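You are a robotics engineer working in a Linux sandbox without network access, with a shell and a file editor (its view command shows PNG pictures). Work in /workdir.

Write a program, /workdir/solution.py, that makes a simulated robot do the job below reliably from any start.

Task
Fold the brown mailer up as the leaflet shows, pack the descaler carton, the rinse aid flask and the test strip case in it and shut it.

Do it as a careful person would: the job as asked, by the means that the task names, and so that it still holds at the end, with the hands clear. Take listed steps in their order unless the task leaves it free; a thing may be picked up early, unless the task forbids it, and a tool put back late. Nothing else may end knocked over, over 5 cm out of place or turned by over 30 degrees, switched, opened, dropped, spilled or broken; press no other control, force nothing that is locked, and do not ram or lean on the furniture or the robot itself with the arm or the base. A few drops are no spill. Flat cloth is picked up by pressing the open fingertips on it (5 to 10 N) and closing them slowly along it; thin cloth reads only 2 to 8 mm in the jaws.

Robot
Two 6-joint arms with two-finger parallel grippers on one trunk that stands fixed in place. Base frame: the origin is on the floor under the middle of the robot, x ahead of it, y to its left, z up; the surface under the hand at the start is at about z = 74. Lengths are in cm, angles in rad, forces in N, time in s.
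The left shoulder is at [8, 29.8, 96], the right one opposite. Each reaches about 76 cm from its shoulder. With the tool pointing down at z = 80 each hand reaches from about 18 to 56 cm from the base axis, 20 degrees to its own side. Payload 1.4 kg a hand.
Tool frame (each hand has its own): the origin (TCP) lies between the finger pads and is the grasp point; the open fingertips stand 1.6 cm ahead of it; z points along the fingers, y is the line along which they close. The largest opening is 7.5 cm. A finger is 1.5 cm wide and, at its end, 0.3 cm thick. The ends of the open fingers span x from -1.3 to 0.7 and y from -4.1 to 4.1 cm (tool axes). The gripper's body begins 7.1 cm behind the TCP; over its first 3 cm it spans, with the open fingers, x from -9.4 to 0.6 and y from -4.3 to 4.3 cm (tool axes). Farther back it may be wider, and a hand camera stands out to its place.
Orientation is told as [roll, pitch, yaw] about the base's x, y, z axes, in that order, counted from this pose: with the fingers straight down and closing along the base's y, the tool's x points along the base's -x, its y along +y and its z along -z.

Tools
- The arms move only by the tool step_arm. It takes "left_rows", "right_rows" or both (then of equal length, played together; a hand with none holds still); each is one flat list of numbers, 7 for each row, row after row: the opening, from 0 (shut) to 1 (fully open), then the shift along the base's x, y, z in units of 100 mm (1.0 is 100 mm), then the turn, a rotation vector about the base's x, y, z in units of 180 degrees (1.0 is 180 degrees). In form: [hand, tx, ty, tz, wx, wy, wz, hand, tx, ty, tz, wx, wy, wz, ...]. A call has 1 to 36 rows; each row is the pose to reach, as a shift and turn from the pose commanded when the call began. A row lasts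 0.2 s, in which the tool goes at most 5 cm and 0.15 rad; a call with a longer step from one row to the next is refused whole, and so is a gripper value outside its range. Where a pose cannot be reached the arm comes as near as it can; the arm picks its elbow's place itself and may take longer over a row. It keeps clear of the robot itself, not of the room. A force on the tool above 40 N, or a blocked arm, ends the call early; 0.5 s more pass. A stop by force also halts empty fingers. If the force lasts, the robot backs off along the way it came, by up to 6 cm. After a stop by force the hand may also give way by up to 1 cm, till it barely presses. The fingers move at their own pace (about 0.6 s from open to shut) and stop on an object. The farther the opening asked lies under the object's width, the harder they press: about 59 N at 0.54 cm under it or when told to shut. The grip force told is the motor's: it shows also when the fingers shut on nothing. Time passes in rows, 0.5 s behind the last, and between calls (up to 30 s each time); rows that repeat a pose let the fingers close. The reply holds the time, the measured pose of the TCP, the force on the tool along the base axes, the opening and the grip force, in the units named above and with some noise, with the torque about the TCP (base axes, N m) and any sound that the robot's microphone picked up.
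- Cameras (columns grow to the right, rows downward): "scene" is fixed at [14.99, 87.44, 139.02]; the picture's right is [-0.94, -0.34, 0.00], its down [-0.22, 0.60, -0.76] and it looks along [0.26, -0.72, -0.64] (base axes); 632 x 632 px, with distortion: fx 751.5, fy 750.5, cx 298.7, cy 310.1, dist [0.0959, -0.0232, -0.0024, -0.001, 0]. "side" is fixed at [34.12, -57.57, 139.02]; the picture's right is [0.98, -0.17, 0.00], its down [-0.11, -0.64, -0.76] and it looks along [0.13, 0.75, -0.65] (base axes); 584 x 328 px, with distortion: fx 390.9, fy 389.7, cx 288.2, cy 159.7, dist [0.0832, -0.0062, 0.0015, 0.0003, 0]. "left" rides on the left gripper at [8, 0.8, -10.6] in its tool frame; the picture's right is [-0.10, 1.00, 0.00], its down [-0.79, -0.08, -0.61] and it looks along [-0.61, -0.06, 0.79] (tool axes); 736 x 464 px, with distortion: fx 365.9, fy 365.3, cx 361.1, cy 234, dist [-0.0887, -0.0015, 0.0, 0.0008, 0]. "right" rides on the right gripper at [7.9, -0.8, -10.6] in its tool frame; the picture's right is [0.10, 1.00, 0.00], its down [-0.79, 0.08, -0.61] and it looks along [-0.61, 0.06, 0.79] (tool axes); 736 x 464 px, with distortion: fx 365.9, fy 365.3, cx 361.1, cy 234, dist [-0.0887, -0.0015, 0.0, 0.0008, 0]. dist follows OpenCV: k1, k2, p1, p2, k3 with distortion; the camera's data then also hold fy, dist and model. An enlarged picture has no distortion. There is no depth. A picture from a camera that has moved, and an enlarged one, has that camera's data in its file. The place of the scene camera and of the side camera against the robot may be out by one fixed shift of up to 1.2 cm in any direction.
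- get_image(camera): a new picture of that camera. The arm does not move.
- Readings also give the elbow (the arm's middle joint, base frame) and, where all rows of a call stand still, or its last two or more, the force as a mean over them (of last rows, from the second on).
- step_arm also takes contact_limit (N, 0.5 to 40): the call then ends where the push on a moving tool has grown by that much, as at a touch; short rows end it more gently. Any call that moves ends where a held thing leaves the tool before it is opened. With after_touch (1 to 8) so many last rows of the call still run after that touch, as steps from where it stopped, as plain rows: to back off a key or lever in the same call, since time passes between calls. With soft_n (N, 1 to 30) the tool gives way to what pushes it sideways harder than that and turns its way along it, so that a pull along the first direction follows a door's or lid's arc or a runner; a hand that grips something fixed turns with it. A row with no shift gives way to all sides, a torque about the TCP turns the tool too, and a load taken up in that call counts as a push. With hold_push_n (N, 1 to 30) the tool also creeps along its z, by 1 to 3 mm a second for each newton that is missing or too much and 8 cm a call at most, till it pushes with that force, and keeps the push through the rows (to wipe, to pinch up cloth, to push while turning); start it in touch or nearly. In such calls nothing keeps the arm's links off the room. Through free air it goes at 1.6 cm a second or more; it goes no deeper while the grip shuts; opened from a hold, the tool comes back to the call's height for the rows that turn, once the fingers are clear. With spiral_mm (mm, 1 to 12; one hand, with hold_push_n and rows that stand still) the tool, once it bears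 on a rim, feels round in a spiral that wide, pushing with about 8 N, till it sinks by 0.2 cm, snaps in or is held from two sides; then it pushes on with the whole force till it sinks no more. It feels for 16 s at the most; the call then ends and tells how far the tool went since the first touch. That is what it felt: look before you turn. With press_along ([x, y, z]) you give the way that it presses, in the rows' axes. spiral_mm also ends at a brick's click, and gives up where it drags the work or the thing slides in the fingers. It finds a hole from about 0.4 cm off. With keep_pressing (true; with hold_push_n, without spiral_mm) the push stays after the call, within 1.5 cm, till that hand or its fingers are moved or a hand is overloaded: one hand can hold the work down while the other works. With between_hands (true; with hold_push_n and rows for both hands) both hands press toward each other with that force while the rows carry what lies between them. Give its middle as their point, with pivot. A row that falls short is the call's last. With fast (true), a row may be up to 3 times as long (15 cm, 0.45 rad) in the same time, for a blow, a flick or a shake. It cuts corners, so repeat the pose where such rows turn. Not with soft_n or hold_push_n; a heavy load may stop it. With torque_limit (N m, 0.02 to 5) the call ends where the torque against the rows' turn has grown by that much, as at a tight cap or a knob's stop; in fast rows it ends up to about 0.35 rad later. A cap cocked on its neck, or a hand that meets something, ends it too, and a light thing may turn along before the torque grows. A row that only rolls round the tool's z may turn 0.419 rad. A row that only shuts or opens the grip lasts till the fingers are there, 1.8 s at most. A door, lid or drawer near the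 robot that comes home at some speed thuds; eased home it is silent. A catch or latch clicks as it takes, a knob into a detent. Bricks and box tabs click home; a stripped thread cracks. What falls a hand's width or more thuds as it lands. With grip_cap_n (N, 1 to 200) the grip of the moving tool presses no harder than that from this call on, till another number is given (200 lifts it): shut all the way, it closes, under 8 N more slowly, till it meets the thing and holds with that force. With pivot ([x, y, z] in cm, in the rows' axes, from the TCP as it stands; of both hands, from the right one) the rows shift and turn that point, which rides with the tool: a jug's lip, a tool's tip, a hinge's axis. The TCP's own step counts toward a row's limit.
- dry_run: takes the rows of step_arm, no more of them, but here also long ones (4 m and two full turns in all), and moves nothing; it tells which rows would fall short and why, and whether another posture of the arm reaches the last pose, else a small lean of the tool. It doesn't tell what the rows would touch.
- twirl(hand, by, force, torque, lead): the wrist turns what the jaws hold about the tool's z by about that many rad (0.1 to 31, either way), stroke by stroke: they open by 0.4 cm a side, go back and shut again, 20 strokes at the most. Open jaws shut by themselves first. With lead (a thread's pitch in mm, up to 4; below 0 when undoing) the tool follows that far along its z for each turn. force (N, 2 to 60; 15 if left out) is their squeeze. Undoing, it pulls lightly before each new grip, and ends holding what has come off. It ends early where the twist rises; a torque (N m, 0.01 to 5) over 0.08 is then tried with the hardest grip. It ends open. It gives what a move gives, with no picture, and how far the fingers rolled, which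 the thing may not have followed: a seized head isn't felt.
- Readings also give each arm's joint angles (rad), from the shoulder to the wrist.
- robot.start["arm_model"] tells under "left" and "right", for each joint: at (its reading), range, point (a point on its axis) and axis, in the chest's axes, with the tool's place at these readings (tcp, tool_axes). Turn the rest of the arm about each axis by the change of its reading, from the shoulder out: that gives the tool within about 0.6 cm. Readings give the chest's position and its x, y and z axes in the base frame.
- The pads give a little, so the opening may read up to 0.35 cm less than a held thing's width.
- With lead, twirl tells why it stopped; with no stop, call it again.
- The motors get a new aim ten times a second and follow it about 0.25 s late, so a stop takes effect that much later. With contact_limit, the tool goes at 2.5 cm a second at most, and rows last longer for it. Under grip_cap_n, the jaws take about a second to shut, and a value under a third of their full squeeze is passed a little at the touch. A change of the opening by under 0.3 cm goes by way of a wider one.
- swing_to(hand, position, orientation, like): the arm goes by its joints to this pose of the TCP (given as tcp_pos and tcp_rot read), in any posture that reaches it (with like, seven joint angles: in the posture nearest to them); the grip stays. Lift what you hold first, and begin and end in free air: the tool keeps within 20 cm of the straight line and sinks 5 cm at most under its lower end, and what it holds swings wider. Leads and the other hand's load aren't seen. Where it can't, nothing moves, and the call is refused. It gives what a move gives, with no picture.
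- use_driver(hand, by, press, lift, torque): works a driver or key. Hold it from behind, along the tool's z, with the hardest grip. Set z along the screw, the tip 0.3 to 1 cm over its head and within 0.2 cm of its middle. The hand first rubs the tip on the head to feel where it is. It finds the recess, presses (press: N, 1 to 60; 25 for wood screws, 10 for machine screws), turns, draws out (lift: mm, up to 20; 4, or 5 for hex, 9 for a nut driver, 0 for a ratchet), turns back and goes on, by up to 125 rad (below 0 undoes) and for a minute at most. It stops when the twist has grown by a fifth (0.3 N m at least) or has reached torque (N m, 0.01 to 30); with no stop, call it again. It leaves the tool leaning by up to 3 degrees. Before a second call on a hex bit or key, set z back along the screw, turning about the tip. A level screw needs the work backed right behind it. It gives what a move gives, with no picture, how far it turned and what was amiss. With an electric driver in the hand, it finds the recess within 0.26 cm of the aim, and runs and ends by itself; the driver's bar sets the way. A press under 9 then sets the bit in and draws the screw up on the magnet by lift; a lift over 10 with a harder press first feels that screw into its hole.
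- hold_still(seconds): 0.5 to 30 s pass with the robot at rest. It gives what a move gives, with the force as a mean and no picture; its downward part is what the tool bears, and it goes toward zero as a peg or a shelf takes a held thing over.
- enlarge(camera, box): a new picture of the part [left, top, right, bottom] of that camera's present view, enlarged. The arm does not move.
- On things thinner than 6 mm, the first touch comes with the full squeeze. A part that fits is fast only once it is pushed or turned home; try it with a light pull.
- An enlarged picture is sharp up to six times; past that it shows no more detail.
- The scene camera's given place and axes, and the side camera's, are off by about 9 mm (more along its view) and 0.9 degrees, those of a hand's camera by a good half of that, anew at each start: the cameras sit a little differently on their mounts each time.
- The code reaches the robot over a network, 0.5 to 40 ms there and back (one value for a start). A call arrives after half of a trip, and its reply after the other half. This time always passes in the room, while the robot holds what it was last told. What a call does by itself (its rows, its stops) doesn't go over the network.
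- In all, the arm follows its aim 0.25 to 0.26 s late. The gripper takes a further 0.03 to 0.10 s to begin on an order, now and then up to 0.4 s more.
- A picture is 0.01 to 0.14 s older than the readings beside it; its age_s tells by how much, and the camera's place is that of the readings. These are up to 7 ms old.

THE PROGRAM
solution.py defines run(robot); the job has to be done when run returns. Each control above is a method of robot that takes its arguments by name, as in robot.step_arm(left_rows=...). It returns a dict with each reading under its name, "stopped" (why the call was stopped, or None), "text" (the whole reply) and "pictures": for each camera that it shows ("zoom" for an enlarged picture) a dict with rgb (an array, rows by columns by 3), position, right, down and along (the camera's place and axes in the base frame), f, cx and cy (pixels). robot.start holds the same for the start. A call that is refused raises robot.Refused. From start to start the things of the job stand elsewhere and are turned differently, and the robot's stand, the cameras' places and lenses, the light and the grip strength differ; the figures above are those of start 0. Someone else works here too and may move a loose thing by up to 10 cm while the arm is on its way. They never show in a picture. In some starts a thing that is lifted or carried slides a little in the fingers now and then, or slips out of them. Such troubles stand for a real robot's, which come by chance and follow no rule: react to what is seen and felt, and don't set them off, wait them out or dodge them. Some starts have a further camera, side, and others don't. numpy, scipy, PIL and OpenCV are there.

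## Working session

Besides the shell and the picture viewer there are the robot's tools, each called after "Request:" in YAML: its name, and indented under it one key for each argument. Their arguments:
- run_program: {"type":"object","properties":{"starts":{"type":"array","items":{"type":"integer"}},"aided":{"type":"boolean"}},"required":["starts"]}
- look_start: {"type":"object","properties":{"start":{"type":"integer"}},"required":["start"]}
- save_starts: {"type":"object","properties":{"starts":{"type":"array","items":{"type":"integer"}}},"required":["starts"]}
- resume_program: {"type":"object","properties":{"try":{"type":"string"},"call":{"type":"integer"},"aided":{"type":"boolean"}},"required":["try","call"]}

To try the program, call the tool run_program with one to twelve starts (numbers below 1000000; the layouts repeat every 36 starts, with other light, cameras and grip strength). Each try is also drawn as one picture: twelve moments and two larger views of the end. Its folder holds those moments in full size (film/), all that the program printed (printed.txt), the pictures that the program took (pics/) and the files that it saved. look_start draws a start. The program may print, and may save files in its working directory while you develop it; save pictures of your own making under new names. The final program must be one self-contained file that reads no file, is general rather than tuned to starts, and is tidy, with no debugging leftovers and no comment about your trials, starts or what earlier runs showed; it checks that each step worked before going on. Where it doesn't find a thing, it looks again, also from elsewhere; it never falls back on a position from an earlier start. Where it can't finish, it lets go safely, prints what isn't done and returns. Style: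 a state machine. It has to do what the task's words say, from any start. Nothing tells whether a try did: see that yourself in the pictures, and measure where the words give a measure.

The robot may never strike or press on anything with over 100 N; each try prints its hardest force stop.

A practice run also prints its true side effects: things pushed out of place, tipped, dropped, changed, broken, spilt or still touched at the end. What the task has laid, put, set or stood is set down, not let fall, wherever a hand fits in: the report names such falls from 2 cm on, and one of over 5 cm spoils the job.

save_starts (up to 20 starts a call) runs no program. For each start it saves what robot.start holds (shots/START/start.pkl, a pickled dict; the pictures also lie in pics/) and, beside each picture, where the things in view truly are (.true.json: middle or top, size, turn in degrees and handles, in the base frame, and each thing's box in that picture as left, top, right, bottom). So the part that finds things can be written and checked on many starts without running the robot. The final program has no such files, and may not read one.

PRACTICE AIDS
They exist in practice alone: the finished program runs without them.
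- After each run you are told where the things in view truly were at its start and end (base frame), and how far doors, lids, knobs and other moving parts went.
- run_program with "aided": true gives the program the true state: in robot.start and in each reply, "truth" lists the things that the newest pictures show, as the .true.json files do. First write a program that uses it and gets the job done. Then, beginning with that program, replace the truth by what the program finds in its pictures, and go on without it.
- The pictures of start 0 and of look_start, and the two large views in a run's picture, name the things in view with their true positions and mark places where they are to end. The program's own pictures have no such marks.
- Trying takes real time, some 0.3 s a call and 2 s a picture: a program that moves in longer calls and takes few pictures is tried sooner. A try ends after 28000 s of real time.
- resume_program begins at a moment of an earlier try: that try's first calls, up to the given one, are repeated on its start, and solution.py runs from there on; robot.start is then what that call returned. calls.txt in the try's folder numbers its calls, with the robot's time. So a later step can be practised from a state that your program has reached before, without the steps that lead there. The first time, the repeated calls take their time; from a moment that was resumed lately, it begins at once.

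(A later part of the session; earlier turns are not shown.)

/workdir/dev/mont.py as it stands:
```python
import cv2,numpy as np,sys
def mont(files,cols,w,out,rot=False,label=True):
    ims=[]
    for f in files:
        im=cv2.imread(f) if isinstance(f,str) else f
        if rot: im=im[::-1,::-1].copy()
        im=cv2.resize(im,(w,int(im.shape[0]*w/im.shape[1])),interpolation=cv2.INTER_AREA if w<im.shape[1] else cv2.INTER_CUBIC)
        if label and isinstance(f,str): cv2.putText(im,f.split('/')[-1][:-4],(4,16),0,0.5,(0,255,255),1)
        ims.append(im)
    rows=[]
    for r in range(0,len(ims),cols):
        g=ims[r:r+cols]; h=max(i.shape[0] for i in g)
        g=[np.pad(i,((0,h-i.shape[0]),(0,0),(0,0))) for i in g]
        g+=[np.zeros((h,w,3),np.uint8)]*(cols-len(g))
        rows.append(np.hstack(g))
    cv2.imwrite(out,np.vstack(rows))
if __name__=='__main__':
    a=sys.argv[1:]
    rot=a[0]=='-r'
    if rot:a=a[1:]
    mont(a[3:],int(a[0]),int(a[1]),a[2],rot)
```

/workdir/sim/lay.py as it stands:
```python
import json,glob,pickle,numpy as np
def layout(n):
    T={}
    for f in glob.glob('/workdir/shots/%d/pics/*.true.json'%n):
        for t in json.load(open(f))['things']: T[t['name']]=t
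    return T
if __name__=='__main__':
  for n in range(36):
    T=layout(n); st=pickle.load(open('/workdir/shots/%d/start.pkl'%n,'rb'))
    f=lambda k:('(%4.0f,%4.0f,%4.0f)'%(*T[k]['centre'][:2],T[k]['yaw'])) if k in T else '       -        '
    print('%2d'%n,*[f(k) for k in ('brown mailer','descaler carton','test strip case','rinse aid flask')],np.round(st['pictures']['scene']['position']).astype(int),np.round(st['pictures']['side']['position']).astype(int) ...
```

```bash
cd /workdir; cat src/b_kin.py; cat dev/ld.py; cat /tmp/a.py
```

```text
# ---------------------------------------------------------------- kinematics

LOWER = vec(-2.58, -1.53, 0.04, -1.535, 0.04, -2.058)
UPPER = vec(3.01, 2.05, 3.05, 1.535, 3.10, 2.058)
UPPER_ARM, FOREARM, WRIST = 26.4, np.hypot(24.5, 6.0), 7.4
ELBOW_SET = np.arctan2(6.0, 24.5)
WRIST_TO_TCP = vec(4.4, 0, 16.63)
STIFFNESS = vec(80, 80, 80, 10, 10, 10)
FULL_WIDTH = 7.5


def arm_base(hand):
    return vec(6, -30 * SIGN[hand], 96)


def wrist_axes(swing, pitch, tilt):
    return turn(Z, swing / DEG) @ turn(Y, pitch / DEG) @ turn(X, tilt / DEG) @ DOWN


def joints_for(hand, pose):
    """The six joint angles that give the pose, or None if it is too far away."""
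    k = SIGN[hand]
    wrist = pose.place - pose.axes @ WRIST_TO_TCP - arm_base(hand)
    swing = np.arctan2(wrist[1], wrist[0])
    ahead, fingers = vec(np.cos(swing), np.sin(swing), 0), pose.axes[:, 2]
    tilt = np.arcsin(max(-1.0, min(1.0, ahead[0] * fingers[1] - ahead[1] * fingers[0])))
    pitch = np.arctan2(-(fingers @ ahead), -fingers[2])
    out = np.hypot(wrist[0], wrist[1]) - 2 + WRIST * np.sin(pitch)
    up = wrist[2] + WRIST * np.cos(pitch)
    span = np.hypot(out, up)
    spread = (span ** 2 + UPPER_ARM ** 2 - FOREARM ** 2) / (2 * span * UPPER_ARM)
    if abs(spread) > 1:
        return None
    shoulder = np.arctan2(out, up) - np.arccos(spread)
    forearm = np.arctan2(out - UPPER_ARM * np.sin(shoulder), up - UPPER_ARM * np.cos(shoulder))
    elbow = (forearm + ELBOW_SET - shoulder) % (2 * np.pi)
    roll = wrist_axes(swing, pitch, tilt).T @ pose.axes[:, 0]
    return vec(k * swing, shoulder, elbow, pitch + np.pi - shoulder - elbow,
               np.pi / 2 - k * tilt, k * np.arctan2(roll[1], roll[0]))


def arm_points(hand, q):
    """Shoulder, elbow, end of the forearm and wrist, and a function for directions in the arm's plane."""
    ahead = vec(np.cos(q[0]), SIGN[hand] * np.sin(q[0]), 0)

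    def direction(angle):
        return ahead * np.sin(angle) + Z * np.cos(angle)

    shoulder = arm_base(hand) + 2 * ahead
    elbow = shoulder + UPPER_ARM * direction(q[1])
    fore = elbow + FOREARM * direction(q[1] + q[2] - ELBOW_SET)
    return shoulder, elbow, fore, fore + WRIST * direction(q[1] + q[2] + q[3]), direction


def pose_at(hand, q, width=0.0):
    k = SIGN[hand]
    axes = wrist_axes(k * q[0], q[1] + q[2] + q[3] - np.pi, k * (np.pi / 2 - q[4])) @ turn(Z, k * q[5] / DEG)
    return Pose(arm_points(hand, q)[3] + axes @ WRIST_TO_TCP, axes, width)


def joint_torques(hand, q, pose):
    """The joint torques that exert the pose's force and torque."""
    k = SIGN[hand]
    shoulder, elbow, fore, wrist, direction = arm_points(hand, q)
    across = cross(Z, direction(np.pi / 2))
    tilt_axis = -k * direction(q[1] + q[2] + q[3] - np.pi / 2)
    joints = ((arm_base(hand), k * Z), (shoulder, across), (elbow, across), (fore, across),
              (wrist, tilt_axis), (wrist, k * pose.axes[:, 2]))
    return vec(*(axis @ (cross((pose.place - point) / 100, pose.force) + pose.torque) for point, axis in joints))


def joint_room(q):
    """How far the joints are from their limits, and the arm from being stretched out."""
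    if q is None:
        return -9.0
    return min((q - LOWER).min(), (UPPER - q).min(), (q[2] - ELBOW_SET - 0.3) / 2)


FINGER_BALLS = np.array([(-0.2, 0.2, 0.7, 0.9), (-1.2, 0.3, -1.7, 1.8), (-1.4, 0.9, -4.6, 2.2),
                         (-5, 0.7, -5, 1.8), (-8, 0.3, -6, 1.5)])
BODY_BALLS = np.array([(x, y, -8, 2.0) for x in (-1, -7.8) for y in (-2.8, 0, 2.8)]
                      + [(-4.4, y, -8.8, 2.2) for y in (-3.4, 3.4)]
                      + [(-4.4, 0, z, 3.3) for z in (-11.5, -15.5, -19)]
                      + [(1, 0, -13, 1), (4.5, 0, -12.5, 1), (8.5, 0, -11.3, 1.9)])
FINGERS = 2 * len(FINGER_BALLS)


def balls(hand, pose, q=None):
    """Rows (x, y, z, radius) of balls that fill the fingers, the hand and the arm."""
    q = joints_for(hand, pose) if q is None else q
    finger = FINGER_BALLS + (0, pose.width / 2, 0, 0)
    tool = np.vstack([finger, finger * (1, -1, 1, 1), BODY_BALLS])
    tool[:, :3] = pose.place + tool[:, :3] @ pose.axes.T
    shoulder, elbow, fore, wrist, direction = arm_points(hand, q)
    knee = elbow + 6 * direction(q[1] + q[2] - np.pi / 2)
    arm = [(*(wrist + 4.5 * direction(q[1] + q[2] + q[3] - np.pi / 2)), 3.8), (*fore, 4.6)]
    arm += [(*(knee + (fore - knee) * part), 4.0) for part in (0.82, 0.65, 0.45, 0.25, 0.05)]
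    arm += [(*(shoulder + (elbow - shoulder) * part), 4.6) for part in (1.0, 0.75, 0.5)]
    return np.vstack([tool, arm])


def gap(these, those):
    apart = np.linalg.norm(these[:, None, :3] - those[None, :, :3], axis=2)
    return (apart - these[:, None, 3] - those[None, :, 3]).min()


def stand_room(body):
    """The balls' clearance from the robot's own platform and, fingers apart, from the table."""
    low = body[:-3]
    platform = np.hypot(np.maximum(low[:, 0] - 15, 0), np.maximum(low[:, 2] - 89, 0)) - low[:, 3]
    return min(platform.min(), (body[FINGERS:, 2] - body[FINGERS:, 3]).min() - TABLE)


def ease(hand, path):
    """How easily the hand follows the path (it can if above 0), and the balls that it sweeps."""
    worst, swept = 1.0, []
    for pose in path:
        q = joints_for(hand, pose)
        worst = min(worst, (joint_room(q) - 0.03) / 0.25)
        if worst < 0:
            return worst - 1, None
        swept.append(balls(hand, pose, q))
        worst = min(worst, (stand_room(swept[-1]) - 0.8) / 3)
    return worst, np.vstack(swept)


"""loads the src files into one namespace"""
import glob,os,sys,pickle,json,time
import numpy as np
np.set_printoptions(precision=2,suppress=True,linewidth=170)
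def src(*extra,upto='z'):
    N={'__name__':'solution'}
    for f in sorted(glob.glob('/workdir/src/*.py')):
        if os.path.basename(f)[0]<=upto: exec(compile(open(f).read(),f,'exec'),N)
    for f in extra: exec(compile(open('/workdir/dev/%s.py'%f).read(),f,'exec'),N)
    return N
def start(n): return pickle.load(open('/workdir/shots/%d/start.pkl'%n,'rb'))
from ld import *
from lay import layout
from mont import mont
N=src('draw'); globals().update({k:v for k,v in N.items() if k[0]!='_'})
ims=[]; E={n:[] for n in ITEMS}; t=time.time()
for n in range(36):
    st=start(n); T=layout(n); m=T['brown mailer']; F=Frame(*m['centre'][:2],m['yaw'])
    q={h:np.delete(st[h+'_joint angles'],2) for h in HANDS}; P={h:pose_at(h,q[h],7.5) for h in HANDS}; seen=set()
    for h in HANDS:
        v=View(st['pictures'][h]); c,_=fit_fingers(h,[v]); p,a=mounted(h,c); v.place,v.axes=P[h].place+P[h].axes@p,P[h].axes@a; v.mask_robot(h,P,q,4)
        f=Fit([v],Mailer(F),[0]*3,[0]*17,[1.5,1.5,1,3,3,4]); f.align([20,21,22,25],[1,1,1,3]); f.refine(); f.mailer()
        for nm in ITEMS:
            S=spot_item(v,nm); tr=T[nm]
            for p in S:
                if norm(p[:2]-tr['centre'][:2])>5: print('false',n,h,nm,p,len(S))
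            if S and norm(S[0][:2]-tr['centre'][:2])<5:
                G,sn=fit_item(v,nm,S[0]); e=Frame(*tr['centre'][:2],tr['yaw']).local(G.origin); ey=(G.yaw-tr['yaw']+90)%180-90; E[nm].append((*e[:2],ey,sn)); seen.add(nm)
                if sn>0.85 and (abs(e[0])>0.9 or abs(e[1])>0.6 or abs(ey)>7) and len(ims)<24:
                    im=overlay(v); px=v.pixels(item_corners(nm,G)); cv2.polylines(im,[cv2.convexHull(px.astype(np.int32))],True,(0,0,255)); c=px.mean(0).astype(int); im=np.pad(im,((60,60),(60,60),(0,0)))[c[1]:c[1]+120,c[0]:c[0]+120]
                    ims.append(label(cv2.resize(im,(240,240)),'%d %.1f %.1f %.0f'%(n,e[0],e[1],ey)))
    if len(seen)<3: print(n,'unseen',set(ITEMS)-seen)
for nm,e in E.items():
    e=np.array(e); g=e[e[:,3]>0.85]; print(nm,len(e),len(g),g.mean(0),g.std(0),abs(g).max(0))
print(time.time()-t); mont(ims,6,240,'view/a.png')
```

```bash
cd /workdir; cat src/c_eye.py
```

```text
# -------------------------------------------------------------------- vision

# Colours as log(R/B) and log(R/G), relative to neutral grey.
CARD_COLOUR = vec(0.43, 0.17)
FINGER_PARTS = (
    np.array([(0.7, 0, 1.6), (-0.5, 0, 1.6), (0.7, 0.3, 1.6), (-1.7, 0, 0.2), (0.7, 0.7, -1.2), (-2.7, 0, -1.2)]),
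    np.array([(0.7, 0, -1.2), (0.7, 0.7, -1.2), (-2.7, 0, -1.2), (-4.5, 0, -3.6), (0.7, 2.2, -4.5),
              (0.7, 2.6, -5.9), (0.7, 0, -6.8), (-6.5, 0, -5.25)]))
CARRIAGE = np.array([(x, y, z) for x in (0.8, -4) for y in (-6.3, 6.3) for z in (-5.8, -8)])


def nominal_mount(hand):
    """The place and the axes (right, down, along) of a hand's camera in the tool frame."""
    aside = turn(Z, -5.6 * SIGN[hand])
    return aside @ vec(8, 0, -10.61), aside @ np.array([(0, 1, 0), (-0.7907, 0, -0.6122), (-0.6122, 0, 0.7907)]).T


def lookup(image, pixels):
    """The image's values at pixels given as rows by columns by 2; zero outside it."""
    pixels = np.nan_to_num(pixels, nan=-99).astype(np.float32)
    return cv2.remap(image, pixels[..., 0], pixels[..., 1], cv2.INTER_LINEAR)


def neutral_colour(chroma):
    """The colour cast: the chroma that is common by itself and with the card's colour added."""
    counts = np.histogram2d(*chroma[::4, ::4].reshape(-1, 2).T, bins=(120, 70), range=((-0.4, 0.8), (-0.3, 0.4)))[0]
    counts = np.sqrt(cv2.GaussianBlur(counts, (0, 0), 1.5))
    paired = counts[:77, :53] + counts[43:, 17:]
    return (np.array(np.unravel_index(paired.argmax(), paired.shape)) + 0.5) / 100 - (0.4, 0.3)


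class View:
    """A picture without distortion or colour cast, and the pose of its camera."""

    def __init__(self, picture):
        rows, columns = picture['rgb'].shape[:2]
        self.place = np.asarray(picture['position'], float)
        self.axes = np.array([picture['right'], picture['down'], picture['along']], float).T
        self.f, self.centre = picture['f'], vec(picture['cx'] + 24, picture['cy'] + 24)
        lens = np.array([(self.f, 0, picture['cx']), (0, picture.get('fy', self.f), picture['cy']), (0, 0, 1)])
        plain = np.array([(self.f, 0, self.centre[0]), (0, self.f, self.centre[1]), (0, 0, 1)])
        maps = cv2.initUndistortRectifyMap(lens, np.asarray(picture.get('dist', np.zeros(5)), float), None, plain,
                                           (columns + 48, rows + 48), cv2.CV_32FC1)
        self.inside = (maps[0] > 1) & (maps[0] < columns - 2) & (maps[1] > 1) & (maps[1] < rows - 2)
        rgb = cv2.remap(picture['rgb'].astype(np.float32), *maps, cv2.INTER_LINEAR, borderMode=cv2.BORDER_REPLICATE)
        logs = np.log(cv2.GaussianBlur(rgb, (0, 0), 0.7) + 12)
        self.light = logs.mean(2)
        chroma = logs[..., :1] - logs[..., :0:-1]
        self.chroma = chroma - neutral_colour(chroma).astype(np.float32)
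        warmth = self.chroma @ (CARD_COLOUR / (CARD_COLOUR @ CARD_COLOUR)).astype(np.float32)
        tint = np.abs(self.chroma[..., 1] - 0.39 * self.chroma[..., 0])
        self.card = np.clip(warmth / 0.9, 0, 1) * np.clip(3 - tint / 0.05, 0, 1) * np.clip(6 - 3 * warmth, 0, 1)
        self.clear = self.inside.astype(np.float32)

    def pixels(self, points):
        local = (points - self.place) @ self.axes
        depth = np.where(local[..., 2:] > 1, local[..., 2:], np.nan)
        return self.centre + self.f * local[..., :2] / depth

    def pixel_rates(self, points, normals):
        """How far a pixel moves along its normal for each cm that its point moves along x, y and z."""
        local = (points - self.place) @ self.axes
        rates = np.c_[normals, -(normals * local[:, :2]).sum(1) / local[:, 2]] * self.f / local[:, 2:]
        return rates @ self.axes.T

    def on_level(self, pixels, height):
        rays = np.c_[(pixels - self.centre) / self.f, np.ones(len(pixels))] @ self.axes.T
        return self.place + rays * (height - self.place[2]) / rays[:, 2:]

    def paint(self, canvas, corners, value=1, shrink=1):
        """Fills the picture of a convex body's corners, cut off close before the camera."""
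        local = (corners - self.place) @ self.axes
        near = local[:, 2] < 2
        if near.all():
            return
        if near.any():
            cuts = [a + (b - a) * (2 - a[2]) / (b[2] - a[2]) for a in local[near] for b in local[~near]]
            local = np.vstack([local[~near], cuts])
        pixels = (self.centre + self.f * local[:, :2] / local[:, 2:] + 0.5) / shrink - 0.5
        cv2.fillConvexPoly(canvas, cv2.convexHull((pixels * 8).astype(np.int32)), value, shift=3)

    def mask_robot(self, own, poses, joints, slack):
        """Marks where the hands and arms may hide the table; `own` is the hand that bears the camera."""
        hidden = np.zeros(self.card.shape, np.uint8)
        for hand, pose in poses.items():
            parts = [(part + (0, pose.width / 2, 0)) * (1, k, 1) for part in FINGER_PARTS for k in (1, -1)]
            for part in parts + [CARRIAGE]:
                self.paint(hidden, pose.place + part @ pose.axes.T)
            if hand != own:
                for ball in balls(hand, pose, joints[hand])[FINGERS:]:
                    self.paint(hidden, ball[:3] + (ball[3] + 0.8) * BALL_CORNERS)
        hidden = cv2.dilate(hidden, cv2.getStructuringElement(cv2.MORPH_ELLIPSE, (2 * slack + 1,) * 2))
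        self.clear = (self.inside & (hidden == 0)).astype(np.float32)

    def evidence(self):
        """From +1 where the picture shows card to -1 where it surely shows none."""
        signed = 2 * self.card - 1
        return np.where(self.clear > 0, signed, np.maximum(signed, 0) * self.inside)


BALL_CORNERS = np.array([corner / norm(corner) for corner in np.array(list(product((-1, 0, 1), repeat=3))) if corner.any()])
CELL = 0.7
GRID = np.stack([*np.meshgrid(np.arange(0, 95, CELL), np.arange(-70, 70, CELL)), np.full((200, 136), TABLE)], -1)


def find_blank(views):
    """The flat blank's frame, and the share of its outline that the views bear out."""
    evidence = sum(lookup(view.evidence(), view.pixels(GRID)) for view in views)
    evidence = np.clip(evidence, -1, 1)
    best = (-np.inf, None)
    for yaw in range(-180, 180, 4):
        shape = np.zeros((101, 101), np.uint8)
        for outline in OUTLINES:
            corners = outline @ turn(Z, yaw)[:2, :2].T / CELL + 50
            cv2.fillConvexPoly(shape, (corners * 8).astype(np.int32), 1, shift=3)
        rim = cv2.dilate(shape, np.ones((9, 9))) - shape
        score = cv2.filter2D(evidence, -1, (shape - 0.7 * rim).astype(np.float32), borderType=cv2.BORDER_CONSTANT)
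        score /= shape.sum() + 0.7 * rim.sum()
        cell = np.unravel_index(score.argmax(), score.shape)
        if score[cell] > best[0]:
            best = (score[cell], Frame(*GRID[cell][:2], yaw))
    return best[1], best[0]


def edge_samples(spacing=0.5):
    """Points on the panels' cut edges, creases and slots: panel, place, outward direction, and 1 for a crease."""
    rows = []

    def add(i, outline, kind_of):
        for a, b in zip(outline, np.roll(outline, -1, axis=0)):
            count = max(1, int(norm(b - a) / spacing))
            outward = (b - a)[::-1] * (1, -1) / norm(b - a)
            for part in (np.arange(count) + 0.5) / count:
                point = a + (b - a) * part
                if kind_of(point, outward) is not None:
                    rows.append((i, *point, *outward, kind_of(point, outward)))

    for i, name in enumerate(NAMES):
        def kind_of(point, outward):
            beyond = BORDERS[..., :2] @ (point + 0.05 * outward) + BORDERS[..., 2]
            touching = np.flatnonzero(beyond.max(1) < 0)
            notch = name == 'front' and abs(point[0]) < 1.2 and outward[1] < 0
            tab = name.endswith('inner') and abs(point[0]) > 24 and 1.5 < abs(point[1]) < 4.1
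            if notch or tab or any(PARENT[j] == i for j in touching):
                return None
            return int(PARENT[i] in touching)
        add(i, OUTLINES[i], kind_of)
    for sx, sy in product((1, -1), repeat=2):
        add(0, np.array(flipped([(9.1, 1.7), (9.1, 3.95), (9.55, 3.95), (9.55, 1.7)], sx, sy)), lambda *_: 0)
    rows = np.array(rows)
    return rows[:, 0].astype(int), rows[:, 1:3], rows[:, 3:5], rows[:, 5] > 0


EDGE_PANEL, EDGE_PLACE, EDGE_OUTWARD, EDGE_IS_CREASE = edge_samples()


def silhouette(view, mailer, shrink):
    canvas = np.zeros((view.card.shape[0] // shrink, view.card.shape[1] // shrink), np.uint8)
    for i in range(len(NAMES)):
        view.paint(canvas, mailer.corners(i), shrink=shrink)
    return canvas


class Edges:
    """The mailer's edges that a view should show: their points, pixels and outward normals."""

    def __init__(self, view, mailer):
        chosen = np.flatnonzero(~EDGE_IS_CREASE | (np.abs(mailer.angles[EDGE_PANEL]) > 28))
        panel, axes = EDGE_PANEL[chosen], mailer.axes[EDGE_PANEL[chosen]]
        points = mailer.origins[panel] + np.einsum('nij,nj->ni', axes[..., :2], EDGE_PLACE[chosen])
        outward = np.einsum('nij,nj->ni', axes[..., :2], EDGE_OUTWARD[chosen])
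        sight = points - view.place
        sight /= np.linalg.norm(sight, axis=1)[:, None]
        across = np.cross(np.cross(outward, axes[..., 2]), sight)
        breadth = np.linalg.norm(across, axis=1)
        across *= (np.sign((across * outward).sum(1) + 1e-9) / (breadth + 1e-9))[:, None]
        crease = EDGE_IS_CREASE[chosen]
        points = points + across * (CARD / 2 * np.abs((across * axes[..., 2]).sum(1)))[:, None]
        pixels = view.pixels(points)
        seen = (breadth > 0.3) & (lookup(view.clear, pixels[None])[0] > 0.99)
        seen[seen] = ~mailer.hides(view.place, points[seen] - 0.35 * sight[seen])
        self.panel, self.points, self.pixels, self.crease = panel[seen], points[seen], pixels[seen], crease[seen]
        normals = across[seen] @ view.axes[:, :2]
        self.normals = normals / np.linalg.norm(normals, axis=1)[:, None]
        self.length = np.minimum(0.5 * breadth[seen] * view.f / np.linalg.norm(self.points - view.place, axis=1), 10)
        self.free = np.zeros(len(self.panel), bool)
        if seen.any():
            beside = lookup(silhouette(view, mailer, 1), (self.pixels + 4 * self.normals)[None])[0]
            self.free = (beside == 0) | (self.panel == 0) & (np.abs(EDGE_PLACE[chosen][seen, 0]) < 9.6)

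    def strength(self, view, reach):
        """How much the picture looks like each edge at the offsets -reach .. reach along its normal."""
        line = self.pixels[:, None] + self.normals[:, None] * np.arange(-reach - 2, reach + 3)[None, :, None]
        card, light, clear = (lookup(image, line) for image in (view.card, view.light, view.clear))
        fall = (card[:, :-4] + card[:, 1:-3] - card[:, 3:-1] - card[:, 4:]) / 2
        step = np.abs(light[:, 1:-3] - light[:, 3:-1]) / 0.3 * np.minimum(card[:, :-4], card[:, 4:])
        within = np.maximum(np.minimum(step, 0.5 + 0.1 * step), fall)
        return np.where(self.free[:, None], fall, within) * (np.minimum(clear[:, :-4], clear[:, 4:]) > 0.99)


def peaks(strength, reach):
    """The offset and the height of the best peak in each row, nearer ones preferred."""
    offsets = np.arange(-reach, reach + 1)
    best = np.clip((strength * np.exp(-0.7 * (offsets / reach) ** 2)).argmax(1), 1, 2 * reach - 1)
    before, top, after = (strength[np.arange(len(best)), best + shift] for shift in (-1, 0, 1))
    return offsets[best] + np.clip((before - after) / np.minimum(before - 2 * top + after, -1e-6) / 2, -1, 1), top


def robust_step(rates, offsets, weights, width, prior, current):
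    """The change of the unknowns that best explains the offsets, and its information matrix."""
    step = np.zeros(rates.shape[1])
    for scale in np.linspace(1.0, 0.45, 5) * width:
        trust = weights / (1 + ((offsets - rates @ step) / scale) ** 2) ** 2
        information = rates.T @ (rates * trust[:, None])
        step = np.linalg.solve(information + np.diag(prior), rates.T @ (trust * offsets) - prior * current)
    return step, information


def climb(score, start, steps, rounds):
    """Walks uphill along each unknown in turn, with ever smaller steps."""
    best, top = np.array(start, float), score(start)
    for size in 0.5 ** np.arange(rounds):
        for _ in range(6):
            before = top
            for i, sign in product(np.flatnonzero(steps), (1, -1)):
                trial = best.copy()
                trial[i] += sign * size * steps[i]
                value = score(trial)
                if value > top:
                    best, top = trial, value
            if top == before:
                break
    return best, top


class Fit:
    """The mailer's pose and creases as some views show them.

    The unknowns are changes to a guess: the mailer's x, y and yaw, the angle of each
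    crease, and for each camera a shift and a turn about its fingertips.  The spreads
    tell how far each of them may be out.
    """

    CREASES, CAMERAS = 3, 3 + len(NAMES)

    def __init__(self, views, guess, pose_spread, crease_spread, camera_spread):
        self.views, self.guess = views, guess
        self.spread = np.maximum(np.r_[pose_spread, crease_spread, np.tile(camera_spread, len(views))], 1e-3)
        self.cameras = [(view.place, view.axes, view.place + 14 * view.axes[:, 2]) for view in views]
        self.evidence = [cv2.resize(view.evidence(), (view.card.shape[1] // 4, view.card.shape[0] // 4),
                                    interpolation=cv2.INTER_AREA) for view in views]
        self.change = np.zeros(len(self.spread))
        self.information = np.zeros((len(self.spread),) * 2)
        self.support, self.share = 0, 0.0

    def mailer(self, change=None):
        """The mailer with these changes; the views' cameras are moved to go with it."""
        change = self.change if change is None else change
        for view, (place, axes, pivot), own in zip(self.views, self.cameras, change[self.CAMERAS:].reshape(-1, 6)):
            swing = turn(own[3:])
            view.place, view.axes = pivot + swing @ (place - pivot) + own[:3], swing @ axes
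        frame = Frame(*(self.guess.frame.origin[:2] + change[:2]), self.guess.frame.yaw + change[2])
        return Mailer(frame, self.guess.angles + change[self.CREASES:self.CAMERAS])

    def area_score(self, change):
        mailer = self.mailer(change)
        covered = sum((evidence * silhouette(view, mailer, 4)).sum() for view, evidence in zip(self.views, self.evidence))
        return float(covered) - 2 * np.log1p((change / self.spread) ** 2).sum()

    def full_score(self, change):
        score, mailer = self.area_score(change), self.mailer(change)
        for view in self.views:
            edges = Edges(view, mailer)
            if len(edges.panel):
                score += (np.minimum(edges.strength(view, 3).max(1), 0.5) - 0.22) @ edges.length
        return score

    def align(self, unknowns, steps, rounds=4):
        sizes = np.zeros(len(self.change))
        sizes[unknowns] = steps
        self.change, score = climb(self.area_score, self.change, sizes, rounds)
        return score

    def scan(self, name, angles):
        """Tries these angles of one crease and keeps the best."""
        trials = np.tile(self.change, (len(angles), 1))
        trials[:, self.CREASES + INDEX[name]] = angles - self.guess[name]
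        self.change = max(trials, key=self.full_score)

    def rates(self, number, mailer, edges):
        """How far each edge moves in one view, in pixels, with each unknown."""
        per_cm = self.views[number].pixel_rates(edges.points, edges.normals)
        moment = np.cross(edges.points, per_cm)

        def about(point):
            return (moment - np.cross(point, per_cm)) * DEG

        rates = np.zeros((len(per_cm), len(self.change)))
        rates[:, :3] = np.c_[per_cm[:, :2], about(mailer.frame.origin) @ Z]
        for i in range(1, len(NAMES)):
            _, pivot, axis, _ = PANELS[NAMES[i]]
            turning = about(mailer.origins[i] + mailer.axes[i] @ pivot) @ (mailer.axes[i] @ axis)
            rates[:, self.CREASES + i] = turning * LINEAGE[edges.panel, i]
        first = self.CAMERAS + 6 * number
        rates[:, first:first + 6] = -np.c_[per_cm, about(self.cameras[number][2])]
        return rates

    def refine(self, reaches=(12, 9, 6, 4, 3, 3)):
        """Moves the model's edges onto the nearest edges in the pictures."""
        for reach in reaches:
            mailer, found = self.mailer(), []
            for number, view in enumerate(self.views):
                edges = Edges(view, mailer)
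                if len(edges.panel):
                    found.append((self.rates(number, mailer, edges), *peaks(edges.strength(view, reach), reach), edges.free))
            if not found:
                self.support, self.share = 0, 0.0
                return
            rates, offsets, heights, free = (np.concatenate(part) for part in zip(*found))
            weights = np.clip(heights / 0.15 - 1, 0, 1) * np.where(free, 0.12, 0.04)
            step, self.information = robust_step(rates, offsets, weights, reach * 0.7, self.spread ** -2, self.change)
            self.change = self.change + step
            met = (weights > 0) & (np.abs(offsets - rates @ step) < 2)
            self.support, self.share = int(met.sum()), met[free].sum() / max(free.sum(), 1)

    def doubt(self):
        """How far each unknown may still be out."""
        return np.sqrt(np.diag(np.linalg.inv(self.information + np.diag(self.spread ** -2))))


# Each item's length, width and height, and its colour, in the order of packing.
ITEMS = {
    'test strip case': (vec(7.6, 4.4, 1.6), vec(-0.63, -0.64)),
    'descaler carton': (vec(8.5, 5.0, 1.8), vec(1.1, 0.49)),
    'rinse aid flask': (vec(9.1, 4.6, 2.0), vec(-0.82, -0.33)),
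}
BLOCK = np.array(list(product((-0.5, 0.5), (-0.5, 0.5), (0, 1))))


def item_corners(name, frame, floor=0.0):
    return frame.points(BLOCK * ITEMS[name][0] + floor * Z)


def item_colour(view, name):
    """From 0 to 1, how well each pixel has the item's colour."""
    colour = ITEMS[name][1].astype(np.float32)
    depth = view.chroma @ colour / (colour @ colour)
    astray = np.abs(view.chroma @ (colour[::-1] * (1, -1)).astype(np.float32)) / (colour @ colour)
    least = 0.6 if colour[0] > 0 else 0.35
    return np.clip((depth - least) / 0.15, 0, 1) * np.clip(2 - astray / (0.03 + 0.07 * np.abs(depth)), 0, 1) * view.inside


def spot_item(view, name, near=None):
    """Rough places of patches of the item's colour and size, the likeliest first."""
    patches = cv2.morphologyEx((item_colour(view, name) > 0.5).astype(np.uint8), cv2.MORPH_CLOSE, np.ones((5, 5)))
    _, _, sizes, middles = cv2.connectedComponentsWithStats(patches)
    places = view.on_level(middles[1:], TABLE + 1.4)
    areas = sizes[1:, 4] * (np.linalg.norm(places - view.place, axis=1) / view.f) ** 2
    found = [(area, place) for area, place in zip(areas, places)
             if 4 < area < 70 and 12 < place[0] < 85 and -48 < place[1] < 60 and (place - view.place) @ view.axes[:, 2] > 0]
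    found.sort(key=lambda each: -min(each[0], 25) + (0 if near is None else norm(each[1][:2] - near[:2])))
    return [place for _, place in found]


def fit_item(view, name, near, floor=0.0):
    """The item's frame near a rough place, and the share of it that is in plain view."""
    colour = item_colour(view, name)
    size = ITEMS[name][0]
    ring = Frame(*near[:2], 0).points([(8 * cos(angle), 8 * sin(angle), 0) for angle in range(0, 360, 10)])
    around = lookup(view.light * view.clear, view.pixels(ring)[None])
    ground = np.median(around[around > 3]) if (around > 3).any() else np.median(view.light)
    white = np.clip((view.light - ground - 0.1) / 0.15, 0, 1) * (np.abs(view.chroma[..., 0]) < 0.25)
    evidence = np.maximum(colour, (1.05 * white - 0.5) * view.clear + colour).astype(np.float32)
    slopes = np.dstack([cv2.Sobel(view.light, -1, *order, scale=1 / 8) for order in ((1, 0), (0, 1))])
    contrast = np.minimum(cv2.GaussianBlur(np.linalg.norm(slopes, axis=2), (0, 0), 1), 0.06) * view.clear

    def covered(values):
        canvas = np.zeros(colour.shape, np.uint8)
        view.paint(canvas, item_corners(name, Frame(*values), floor))
        return canvas

    def score(values):
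        canvas = covered(values)
        rim = canvas - cv2.erode(canvas, np.ones((3, 3)))
        return cv2.mean(evidence, canvas)[0] * cv2.countNonZero(canvas) + 25 * cv2.mean(contrast, rim)[0] * cv2.countNonZero(rim)

    first = max(((*near[:2], yaw) for yaw in range(0, 180, 15)), key=score)
    values, _ = climb(score, first, (1, 1, 10), 4)
    canvas = covered(values)
    middle = Frame(*values).points(size[2] * Z)
    whole = size[0] * size[1] * (view.f / norm(middle - view.place)) ** 2
    seen = min(1.0, (canvas * view.clear).sum() / max(whole * 0.7, canvas.sum(), 1))
    return Frame(*values), seen * min(1.0, cv2.mean(colour, canvas)[0] / 0.3)
```

```bash
cd /workdir; cat src/d_cal.py; cat dev/base.py
```

```text
# --------------------------------------------------------------- calibration

# The outline of a finger as its hand's camera sees it, from the pad's edge over the tip to its back.
FINGER_OUTLINE = np.array([(-3.26, 0.03, -2.05), (-1.67, 0, 0.2), (-0.4, -0.01, 1.55), (0.59, 0, 1.6),
                           (0.66, 0.24, 1.59), (0.73, 0.69, -1.2), (0.74, 1.55, -3.29)])
MOUNT_SPREAD = vec(0.4, 0.4, 0.4, 0.6, 0.6, 0.6)
CAMERA_SPREAD = vec(0.08, 0.08, 0.08, 0.25, 0.25, 0.25)


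def mounted(hand, change):
    place, axes = nominal_mount(hand)
    return place + change[:3], turn(change[3:]) @ axes


def finger_samples():
    """Points on the outlines of both open fingers and the direction of the outline there."""
    points, tangents = [], []
    for k in (1, -1):
        outline = (FINGER_OUTLINE + (0, FULL_WIDTH / 2, 0)) * (1, k, 1)
        for a, b in zip(outline, outline[1:]):
            for part in (np.arange(8) + 0.5) / 8:
                points.append(a + (b - a) * part)
                tangents.append(k * (b - a))
    return np.array(points), np.array(tangents)


def fit_fingers(hand, views):
    """How the camera sits, judged by where the dark open fingers stand in its pictures; and how surely."""
    view = views[0]
    kept = view.place, view.axes
    light = np.mean([each.light for each in views], axis=0)
    points, tangents = finger_samples()

    def outline(change, reach):
        view.place, view.axes = mounted(hand, change)
        normals = np.cross(tangents, points - view.place) @ view.axes[:, :2]
        normals /= np.linalg.norm(normals, axis=1)[:, None]
        pixels = view.pixels(points)
        line = lookup(light, pixels[:, None] + normals[:, None] * np.arange(-reach - 1, reach + 2)[None, :, None])
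        return pixels, normals, line[:, 2:] - line[:, :-2]

    def rates(change, normals):
        per_cm = view.pixel_rates(points, normals)
        return -np.c_[per_cm, np.cross(points - view.place, per_cm) * DEG]

    _, normals, rise = outline(np.zeros(6), 60)
    rise = cv2.blur(cv2.dilate(np.clip(rise, -0.1, 0.2), np.ones((1, 3))), (5, 1))
    sideways = np.arange(-1.5, 1.51, 0.1)
    shifts = np.array(list(product(sideways, sideways, np.arange(-1.2, 1.21, 0.2)))) @ view.axes.T
    moves = np.clip(np.rint(shifts @ rates(np.zeros(6), normals)[:, :3].T).astype(int) + 60, 0, 120)
    change = np.r_[shifts[rise[np.arange(len(points)), moves].sum(1).argmax()], 0, 0, 0]
    for reach in (8, 5, 4, 3, 3):
        _, normals, rise = outline(change, reach)
        offsets, heights = peaks(rise, reach)
        step, information = robust_step(rates(change, normals), offsets, 0.5 * (heights > 0.05), reach * 0.7,
                                        MOUNT_SPREAD ** -2, change)
        change = change + step
    view.place, view.axes = kept
    return change, information


def root(information, floor):
    """Weights for residuals with this information, plus noise of the given size in each."""
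    covariance = np.linalg.inv(information + 1e-3 * np.eye(len(floor))) + np.diag(floor ** 2)
    return np.linalg.cholesky(np.linalg.inv(covariance)).T


class Calibration:
    """Each joint's zero error and each hand camera's true seat."""

    def __init__(self):
        self.offsets = {hand: np.zeros(6) for hand in HANDS}
        self.mounts = {hand: np.zeros(6) for hand in HANDS}
        self.sightings = []
        self.fingers = {}

    def camera(self, hand, read_joints):
        pose = pose_at(hand, read_joints + self.offsets[hand])
        place, axes = mounted(hand, self.mounts[hand])
        return pose.place + pose.axes @ place, pose.axes @ axes

    def add(self, hand, read_joints, fit):
        """Keeps where the camera stood against the blank, as the fit found it."""
        frame, view = fit.mailer().frame, fit.views[0]
        weights = root(fit.information[Fit.CAMERAS:, Fit.CAMERAS:], CAMERA_SPREAD)
        pivot = view.place + 14 * view.axes[:, 2]
        self.sightings.append((hand, read_joints, frame.local(pivot), frame.axes.T @ view.axes, weights))

    def solve(self, frame):
        """Finds the errors that agree best with all sightings; returns the blank's frame."""
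        spread = np.r_[5, 5, 10, np.tile(np.r_[[0.7] * 6, MOUNT_SPREAD], 2)]

        def apply(unknowns):
            for hand, part in zip(HANDS, unknowns[3:].reshape(2, 12)):
                self.offsets[hand], self.mounts[hand] = part[:6] * DEG, part[6:]
            return Frame(*(frame.origin[:2] + unknowns[:2]), frame.yaw + unknowns[2])

        def misfit(unknowns):
            blank, parts = apply(unknowns), [unknowns / spread]
            for hand, joints, pivot, axes, weights in self.sightings:
                place, seen = self.camera(hand, joints)
                error = weights @ np.r_[place + 14 * seen[:, 2] - blank.points(pivot), turn_of(seen @ (blank.axes @ axes).T)]
                parts.append(error / (1 + error @ error / 30) ** 0.4)
            for hand, (mount, information) in self.fingers.items():
                parts.append(root(information, vec(0.03, 0.03, 0.03, 0.1, 0.1, 0.1)) @ (self.mounts[hand] - mount))
            return np.concatenate(parts)

        return apply(least_squares(misfit, np.zeros(len(spread)), max_nfev=15).x)


import numpy as np, cv2, pickle, time
from scipy.spatial.transform import Rotation as Ro
np.set_printoptions(precision=2,suppress=True,linewidth=170)
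D=np.pi/180
A=lambda *v: np.array(v,float)
def rot(v): return Ro.from_rotvec(np.asarray(v,float)).as_matrix()
def rvec(R): return Ro.from_matrix(R).as_rotvec()
def Rx(a): return rot([a*D,0,0])
def Ry(a): return rot([0,a*D,0])
def Rz(a): return rot([0,0,a*D])
def unit(v): v=np.asarray(v,float); return v/np.linalg.norm(v)
DOWN=np.diag([-1.,1,-1])
def from_rpy(r): return Ro.from_euler('xyz',r).as_matrix()@DOWN
def to_rpy(R): return Ro.from_matrix(R@DOWN).as_euler('xyz')
def aim(z,tail):
    z=unit(z); x=-np.asarray(tail,float); x=unit(x-z*(x@z)); return np.c_[x,np.cross(z,x),z]
HANDS=('left','right')
SIDE={'left':1,'right':-1}
LO=A(-2.58,-1.53,0.04,-1.535,0.04,-2.058); HI=A(3.01,2.05,3.05,1.535,3.10,2.058)
FORE=np.hypot(24.5,6.0); FORE_A=np.arctan2(6.0,24.5)
def ik(h,p,R):
    """six joint angles (mirror-free signs as read) or None"""
    sg=SIDE[h]; W=p-4.4*R[:,0]-16.63*R[:,2]-A(6,30*sg,96)
    a=np.arctan2(W[1],W[0]); u=A(np.cos(a),np.sin(a),0); n=A(-u[1],u[0],0)
    z=R[:,2]; b=np.arcsin(np.clip(z@n,-1,1)); ph=np.arctan2(-(z@u),-z[2])
    r=np.hypot(W[0],W[1])-2+7.4*np.sin(ph); e=W[2]+7.4*np.cos(ph); d=np.hypot(r,e)
    c=(d*d+26.4**2-FORE**2)/(2*d*26.4)
    if abs(c)>1: return None
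    q2=np.arctan2(r,e)-np.arccos(c)
    q3=(np.arctan2(r-26.4*np.sin(q2),e-26.4*np.cos(q2))+FORE_A-q2)%(2*np.pi)
    R5=rot(A(0,0,a))@rot(A(0,ph,0))@rot(A(b,0,0))@DOWN; M=R5.T@R
    g=np.arctan2(M[1,0],M[0,0])
    return A(-sg*a,q2,q3,ph+np.pi-q2-q3,np.pi/2+sg*b,-sg*g)
def fk(h,q):
    sg=SIDE[h]; a=-sg*q[0]; ph=q[1]+q[2]+q[3]-np.pi; Y=rot(A(0,0,a))
    f=q[1]+q[2]-FORE_A
    W=A(2+26.4*np.sin(q[1])+FORE*np.sin(f)-7.4*np.sin(ph),0,26.4*np.cos(q[1])+FORE*np.cos(f)-7.4*np.cos(ph))
    R=Y@rot(A(0,ph,0))@rot(A(sg*(q[4]-np.pi/2),0,0))@DOWN@rot(A(0,0,-sg*q[5]))
    return A(6,30*sg,96)+Y@W+4.4*R[:,0]+16.63*R[:,2],R
def margin(h,p,R):
    q=ik(h,p,R)
    return -9 if q is None else min((q-LO).min(),(HI-q).min(),q[2]-FORE_A-0.2)
KP=A(80,80,80,10,10,10)
class Rig:
    def __init__(s,robot):
        s.robot=robot; s.r=robot.start; s.log=[]; s.quiet=False
        if 'left_tcp_pos' not in s.r: s.r=robot.hold_still(seconds=0.5)
        s.off={h:np.zeros(6) for h in HANDS}; s.cap={h:200 for h in HANDS}
        s.cmd={h:s.read(h) for h in HANDS}; s.des=dict(s.cmd); s.grip={h:min(1,s.r[h+'_gripper_width']/7.5) for h in HANDS}
        s.band={h:np.array([[-.25,-1.3,-1.0,-.9,-.6,-.6],[.25,1.3,.8,.9,.6,.6]])*D for h in HANDS}
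        s.bias={h:np.zeros(6) for h in HANDS}; s.dirn={h:np.zeros(6) for h in HANDS}; s.push={h:np.zeros(6) for h in HANDS}
    def read(s,h): return A(*s.r[h+'_tcp_pos']),from_rpy(s.r[h+'_tcp_rot'])
    def pose(s,h): return fk(h,s.q(h))
    def force(s,h): return A(*s.r[h+'_force'])
    def q(s,h): return np.delete(A(*s.r[h+'_joint angles']),2)+s.off[h]
    def comp(s,h,q,w=None):
        w=s.push[h] if w is None else w
        if w.any(): q=q+(jac(h,q).T@A(*(w[:3]/100),*w[3:]))/KP
        lo,hi=s.band[h]; return fk(h,np.clip(q+s.bias[h]-s.off[h]+(lo+hi)/2+(hi-lo)/2*s.dirn[h],LO,HI))
    def send(s,seq,kw={}):
        hs=list(seq); N=len(seq[hs[0]])
        for a in range(0,N,36):
            args={}
            for h in hs:
                p0,R0=s.cmd[h]
                args[h+'_rows']=[float(x) for p,R,g in seq[h][a:a+36] for x in (min(1,max(0,g)),*((p-p0)/10),*(rvec(R@R0.T)/np.pi))]
            s.r=s.robot.step_arm(**args,**kw)
            for h in hs:
                p,R,g=seq[h][a:a+36][-1]; s.cmd[h]=(p,R); s.grip[h]=g
            s.log.append((s.r['t'],{h:(s.cmd[h],s.des[h],s.q(h),A(*s.force(h),*s.r[h+'_torque'])) for h in HANDS}))
            extra=[l for l in s.r['text'].split('\n') if not l.startswith(('t:','left_','right_','chest','left joints','right joints','stops so far'))]
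            if extra: print('  !!',s.r['t'],' | '.join(extra))
            if s.r['stopped']:
                for h in HANDS: s.sync(h)
                return False
            if 'out of reach' in s.r['text']:
                for h in hs:
                    try: s.r=s.robot.swing_to(hand=h,position=s.r[h+'_tcp_pos'],orientation=s.r[h+'_tcp_rot'],like=s.r[h+'_joint angles']); print('  resync',s.r['t'])
                    except s.robot.Refused as e: print('  resync refused',e)
                    s.sync(h)
                return False
        return True
    def sync(s,h): s.cmd[h]=s.read(h); s.des[h]=s.pose(h); s.dirn[h][:]=0; s.push[h]=np.zeros(6); s.bias[h]=np.zeros(6)
    def play(s,step=2.5,turn=0.1,hold=0,kw={},free=False,**paths):
        """paths: hand -> list of (p,R,grip), same length; played together"""
        hs=list(paths); seq={h:[] for h in hs}; last={h:(*s.des[h],s.grip[h],s.push[h]) for h in hs}
        for k in range(len(paths[hs[0]])):
            n=1; tg={}
            for h in hs:
                p,R,g,w=(*paths[h][k],np.zeros(6))[:4]; p0,R0,g0,w0=last[h]
                tg[h]=(p0 if p is None else np.asarray(p,float),R0 if R is None else R,g0 if g is None else g,w0 if w is None else w)
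                n=max(n,int(np.ceil(np.linalg.norm(tg[h][3][:3]-w0[:3])/4-1e-6)))
                n=max(n,int(np.ceil(np.linalg.norm(tg[h][0]-p0)/step-1e-6)),int(np.ceil(np.linalg.norm(rvec(tg[h][1]@R0.T))/turn-1e-6)))
            for h in hs:
                p,R,g,f=tg[h]; p0,R0,g0,f0=last[h]; w=rvec(R@R0.T)
                for i in range(1,n+1): seq[h].append((p0+(p-p0)*i/n,rot(w*i/n)@R0,g0+(g-g0)*i/n,f0+(f-f0)*i/n))
                last[h]=tg[h]
        for h in hs:
            for p,R,g,f in seq[h]:
                if margin(h,p,R)<0: raise RuntimeError('out of reach %s %s %s'%(h,p,ik(h,p,R)))
        out={}; q_before={h:s.q(h) for h in hs}
        for h in hs:
            q0=ik(h,*s.des[h]); out[h]=[]
            for p,R,g,f in seq[h]:
                q=ik(h,p,R); s.dirn[h]=np.clip(s.dirn[h]+np.clip((q-q0)/(0.15*D),-1,1),-1,1); q0=q
                out[h].append((*s.comp(h,q,f),g))
            out[h]+=[out[h][-1]]*hold
            s.des[h]=seq[h][-1][:2]; s.push[h]=seq[h][-1][3]
        ok=s.send(out,kw)
        if ok and free:
            for h in hs: s.learn(h,q_before[h])
        return ok
    def learn(s,h,q0):
        q=s.q(h); e=ik(h,*s.cmd[h])+s.off[h]-q
        for j in range(6):
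            d=s.dirn[h][j]
            if abs(d)>0.99 and ((q[j]-q0[j])*d>0.1*D or (e[j]-s.band[h][int(d>0),j])*d>0) and abs(e[j])<2.5*D:
                s.band[h][int(d>0),j]+=0.6*(e[j]-s.band[h][int(d>0),j])
    def dry(s,**paths):
        args={}
        for h in paths:
            p0,R0=s.cmd[h]; args[h+'_rows']=[float(x) for p,R,g in paths[h] for x in (g,*((p-p0)/10),*(rvec(R@R0.T)/np.pi))]
        return s.robot.dry_run(**args)['text']
    def go(s,h,p=None,R=None,g=None,**k): return s.play(**{h:[(p,R,g,None)]},**k)
    def travel(s,h,p,R,g=None,**k):
        q0=ik(h,*s.des[h]); q1=ik(h,p,R)
        if margin(h,p,R)<0: raise RuntimeError('out of reach %s %s %s'%(h,p,q1))
        n=int(max(np.abs(q1-q0).max()/0.11,np.linalg.norm(p-s.des[h][0])/3.5))+1
        return s.play(**{h:[(*fk(h,q0+(q1-q0)*i/n),g) for i in range(1,n+1)]},step=4.4,turn=0.135,**k)
    def err(s,h):
        pm,Rm=s.pose(h); p,R=s.des[h]; return p-pm,rvec(R@Rm.T)
    def settle(s,*hs,tol=0.15,n=4):
        for i in range(n):
            todo=[h for h in hs if np.linalg.norm(s.err(h)[0])>tol]
            if not todo: break
            q0={h:s.q(h) for h in todo}; seq={}
            for h in todo:
                q=ik(h,*s.des[h]); e=q-q0[h]
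                s.dirn[h]=np.where(abs(e)>A(.06,.08,.08,.15,.15,.4)*D,np.sign(e),s.dirn[h]*0.5)
                seq[h]=[(*s.comp(h,q),s.grip[h])]*2
            s.send(seq)
            for h in todo: s.learn(h,q0[h])
    def trim(s,h,gain=0.8,lim=A(2,2,2,5,5,3)*D): s.bias[h]=np.clip(s.bias[h]+gain*(ik(h,*s.des[h])-s.q(h)),-lim,lim)
    def show(s,h,tag=''):
        p,R=s.pose(h); e,w=s.err(h); print(tag,'t%.1f'%s.r['t'],h[0],'p',p,'err',e,'w',np.round(w/D,1),'F',s.force(h),'g',s.r[h+'_gripper_width'])
    def pic(s,c):
        r=s.robot.get_image(camera=c); s.truth=r.get('truth'); return r['pictures'][c]
    def zoom(s,c,P,rad):
        k=s.robot.start['pictures'].get(c) or s.pic(c)
        q=np.asarray(P)-k['position']; z=q@k['along']
        u=k['cx']+k['f']*q@k['right']/z; v=k['cy']+k['f']*q@k['down']/z; d=k['f']*rad/z
        H,W=k['rgb'].shape[:2]
        r=s.robot.enlarge(camera=c,box=[int(max(u-d,0)),int(max(v-d,0)),int(min(u+d,W)),int(min(v+d,H))]); s.truth=r.get('truth')
        return r['pictures']['zoom']
def things(r):
    t=r['truth'] if isinstance(r,dict) and 'truth' in r else r
    if isinstance(t,dict): t=t['things']
    return {x['name'].replace('brown mailer ','').replace('brown ',''):x for x in t}
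def angles(r):
    T=things(r); m=T.get('mailer')
    ab=lambda n:''.join(w[0] for w in n.split()).upper()
    return (('%s y%s t%s '%(m['centre'],m['yaw'],m['tilt'])) if m else '')+' '.join('%s=%.0f'%(ab(n),T[n]['now']) for n in sorted(T) if 'now' in T[n])

class Frame:
    def __init__(s,c,yaw): s.c=A(c[0],c[1],74.0); s.R=Rz(yaw); s.yaw=yaw
    def P(s,*v): return s.c+s.R@A(*v)
    def V(s,*v): return s.R@A(*v)
    def tool(s,tip,z,tail,g=0,off=(0,0,1.6),f=(0,0,0)):
        R=aim(s.V(*z),s.V(*tail)); F=s.V(*f); return s.P(*tip)-R@A(*off),R,g,A(*F,*np.cross(R@A(*off)/100,F))
def truth_frame(r):
    m=things(r)['mailer']; return Frame(m['centre'],m['yaw'])
sn=lambda a:np.sin(a*D); cs=lambda a:np.cos(a*D)
def project(k,P):
    q=np.asarray(P,float)-k['position']; z=q@k['along']; z=np.where(z>0.5,z,np.nan)
    x=q@k['right']/z; y=q@k['down']/z
    if 'dist' in k:
        k1,k2,p1,p2,k3=k['dist']; r2=x*x+y*y; r2=np.where(r2<2.2,r2,np.nan); s=1+r2*(k1+r2*(k2+r2*k3))
        x,y=x*s+2*p1*x*y+p2*(r2+2*x*x),y*s+p1*(r2+2*y*y)+2*p2*x*y
    return np.stack([k['cx']+k['f']*x,k['cy']+k.get('fy',k['f'])*y],-1)
def rays(k,uv):
    uv=np.asarray(uv,float); x=(uv[...,0]-k['cx'])/k['f']; y=(uv[...,1]-k['cy'])/k.get('fy',k['f'])
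    if 'dist' in k:
        k1,k2,p1,p2,k3=k['dist']; a,b=x,y
        for _ in range(8):
            r2=x*x+y*y; s=1+r2*(k1+r2*(k2+r2*k3))
            x,y=(a-2*p1*x*y-p2*(r2+2*x*x))/s,(b-p1*(r2+2*y*y)-2*p2*x*y)/s
    return x[...,None]*k['right']+y[...,None]*k['down']+k['along']
def on_plane(k,uv,z):
    d=rays(k,uv); return k['position']+d*((z-k['position'][2])/d[...,2])[...,None]
def sample(k,P):
    uv=np.nan_to_num(project(k,P),nan=-99).astype(np.float32)
    return cv2.remap(k['rgb'],uv[...,0],uv[...,1],cv2.INTER_LINEAR)
def jac(h,q,off=(0,0,0)):
    """6x6: tip velocity (cm) and turn (rad) per joint rad"""
    p0,R0=fk(h,q); J=np.zeros((6,6))
    for j in range(6):
        d=np.zeros(6); d[j]=1e-5; p,R=fk(h,q+d)
        J[:3,j]=(p+R@A(*off)-p0-R0@A(*off))/1e-5; J[3:,j]=rvec(R@R0.T)/1e-5
    return J
```

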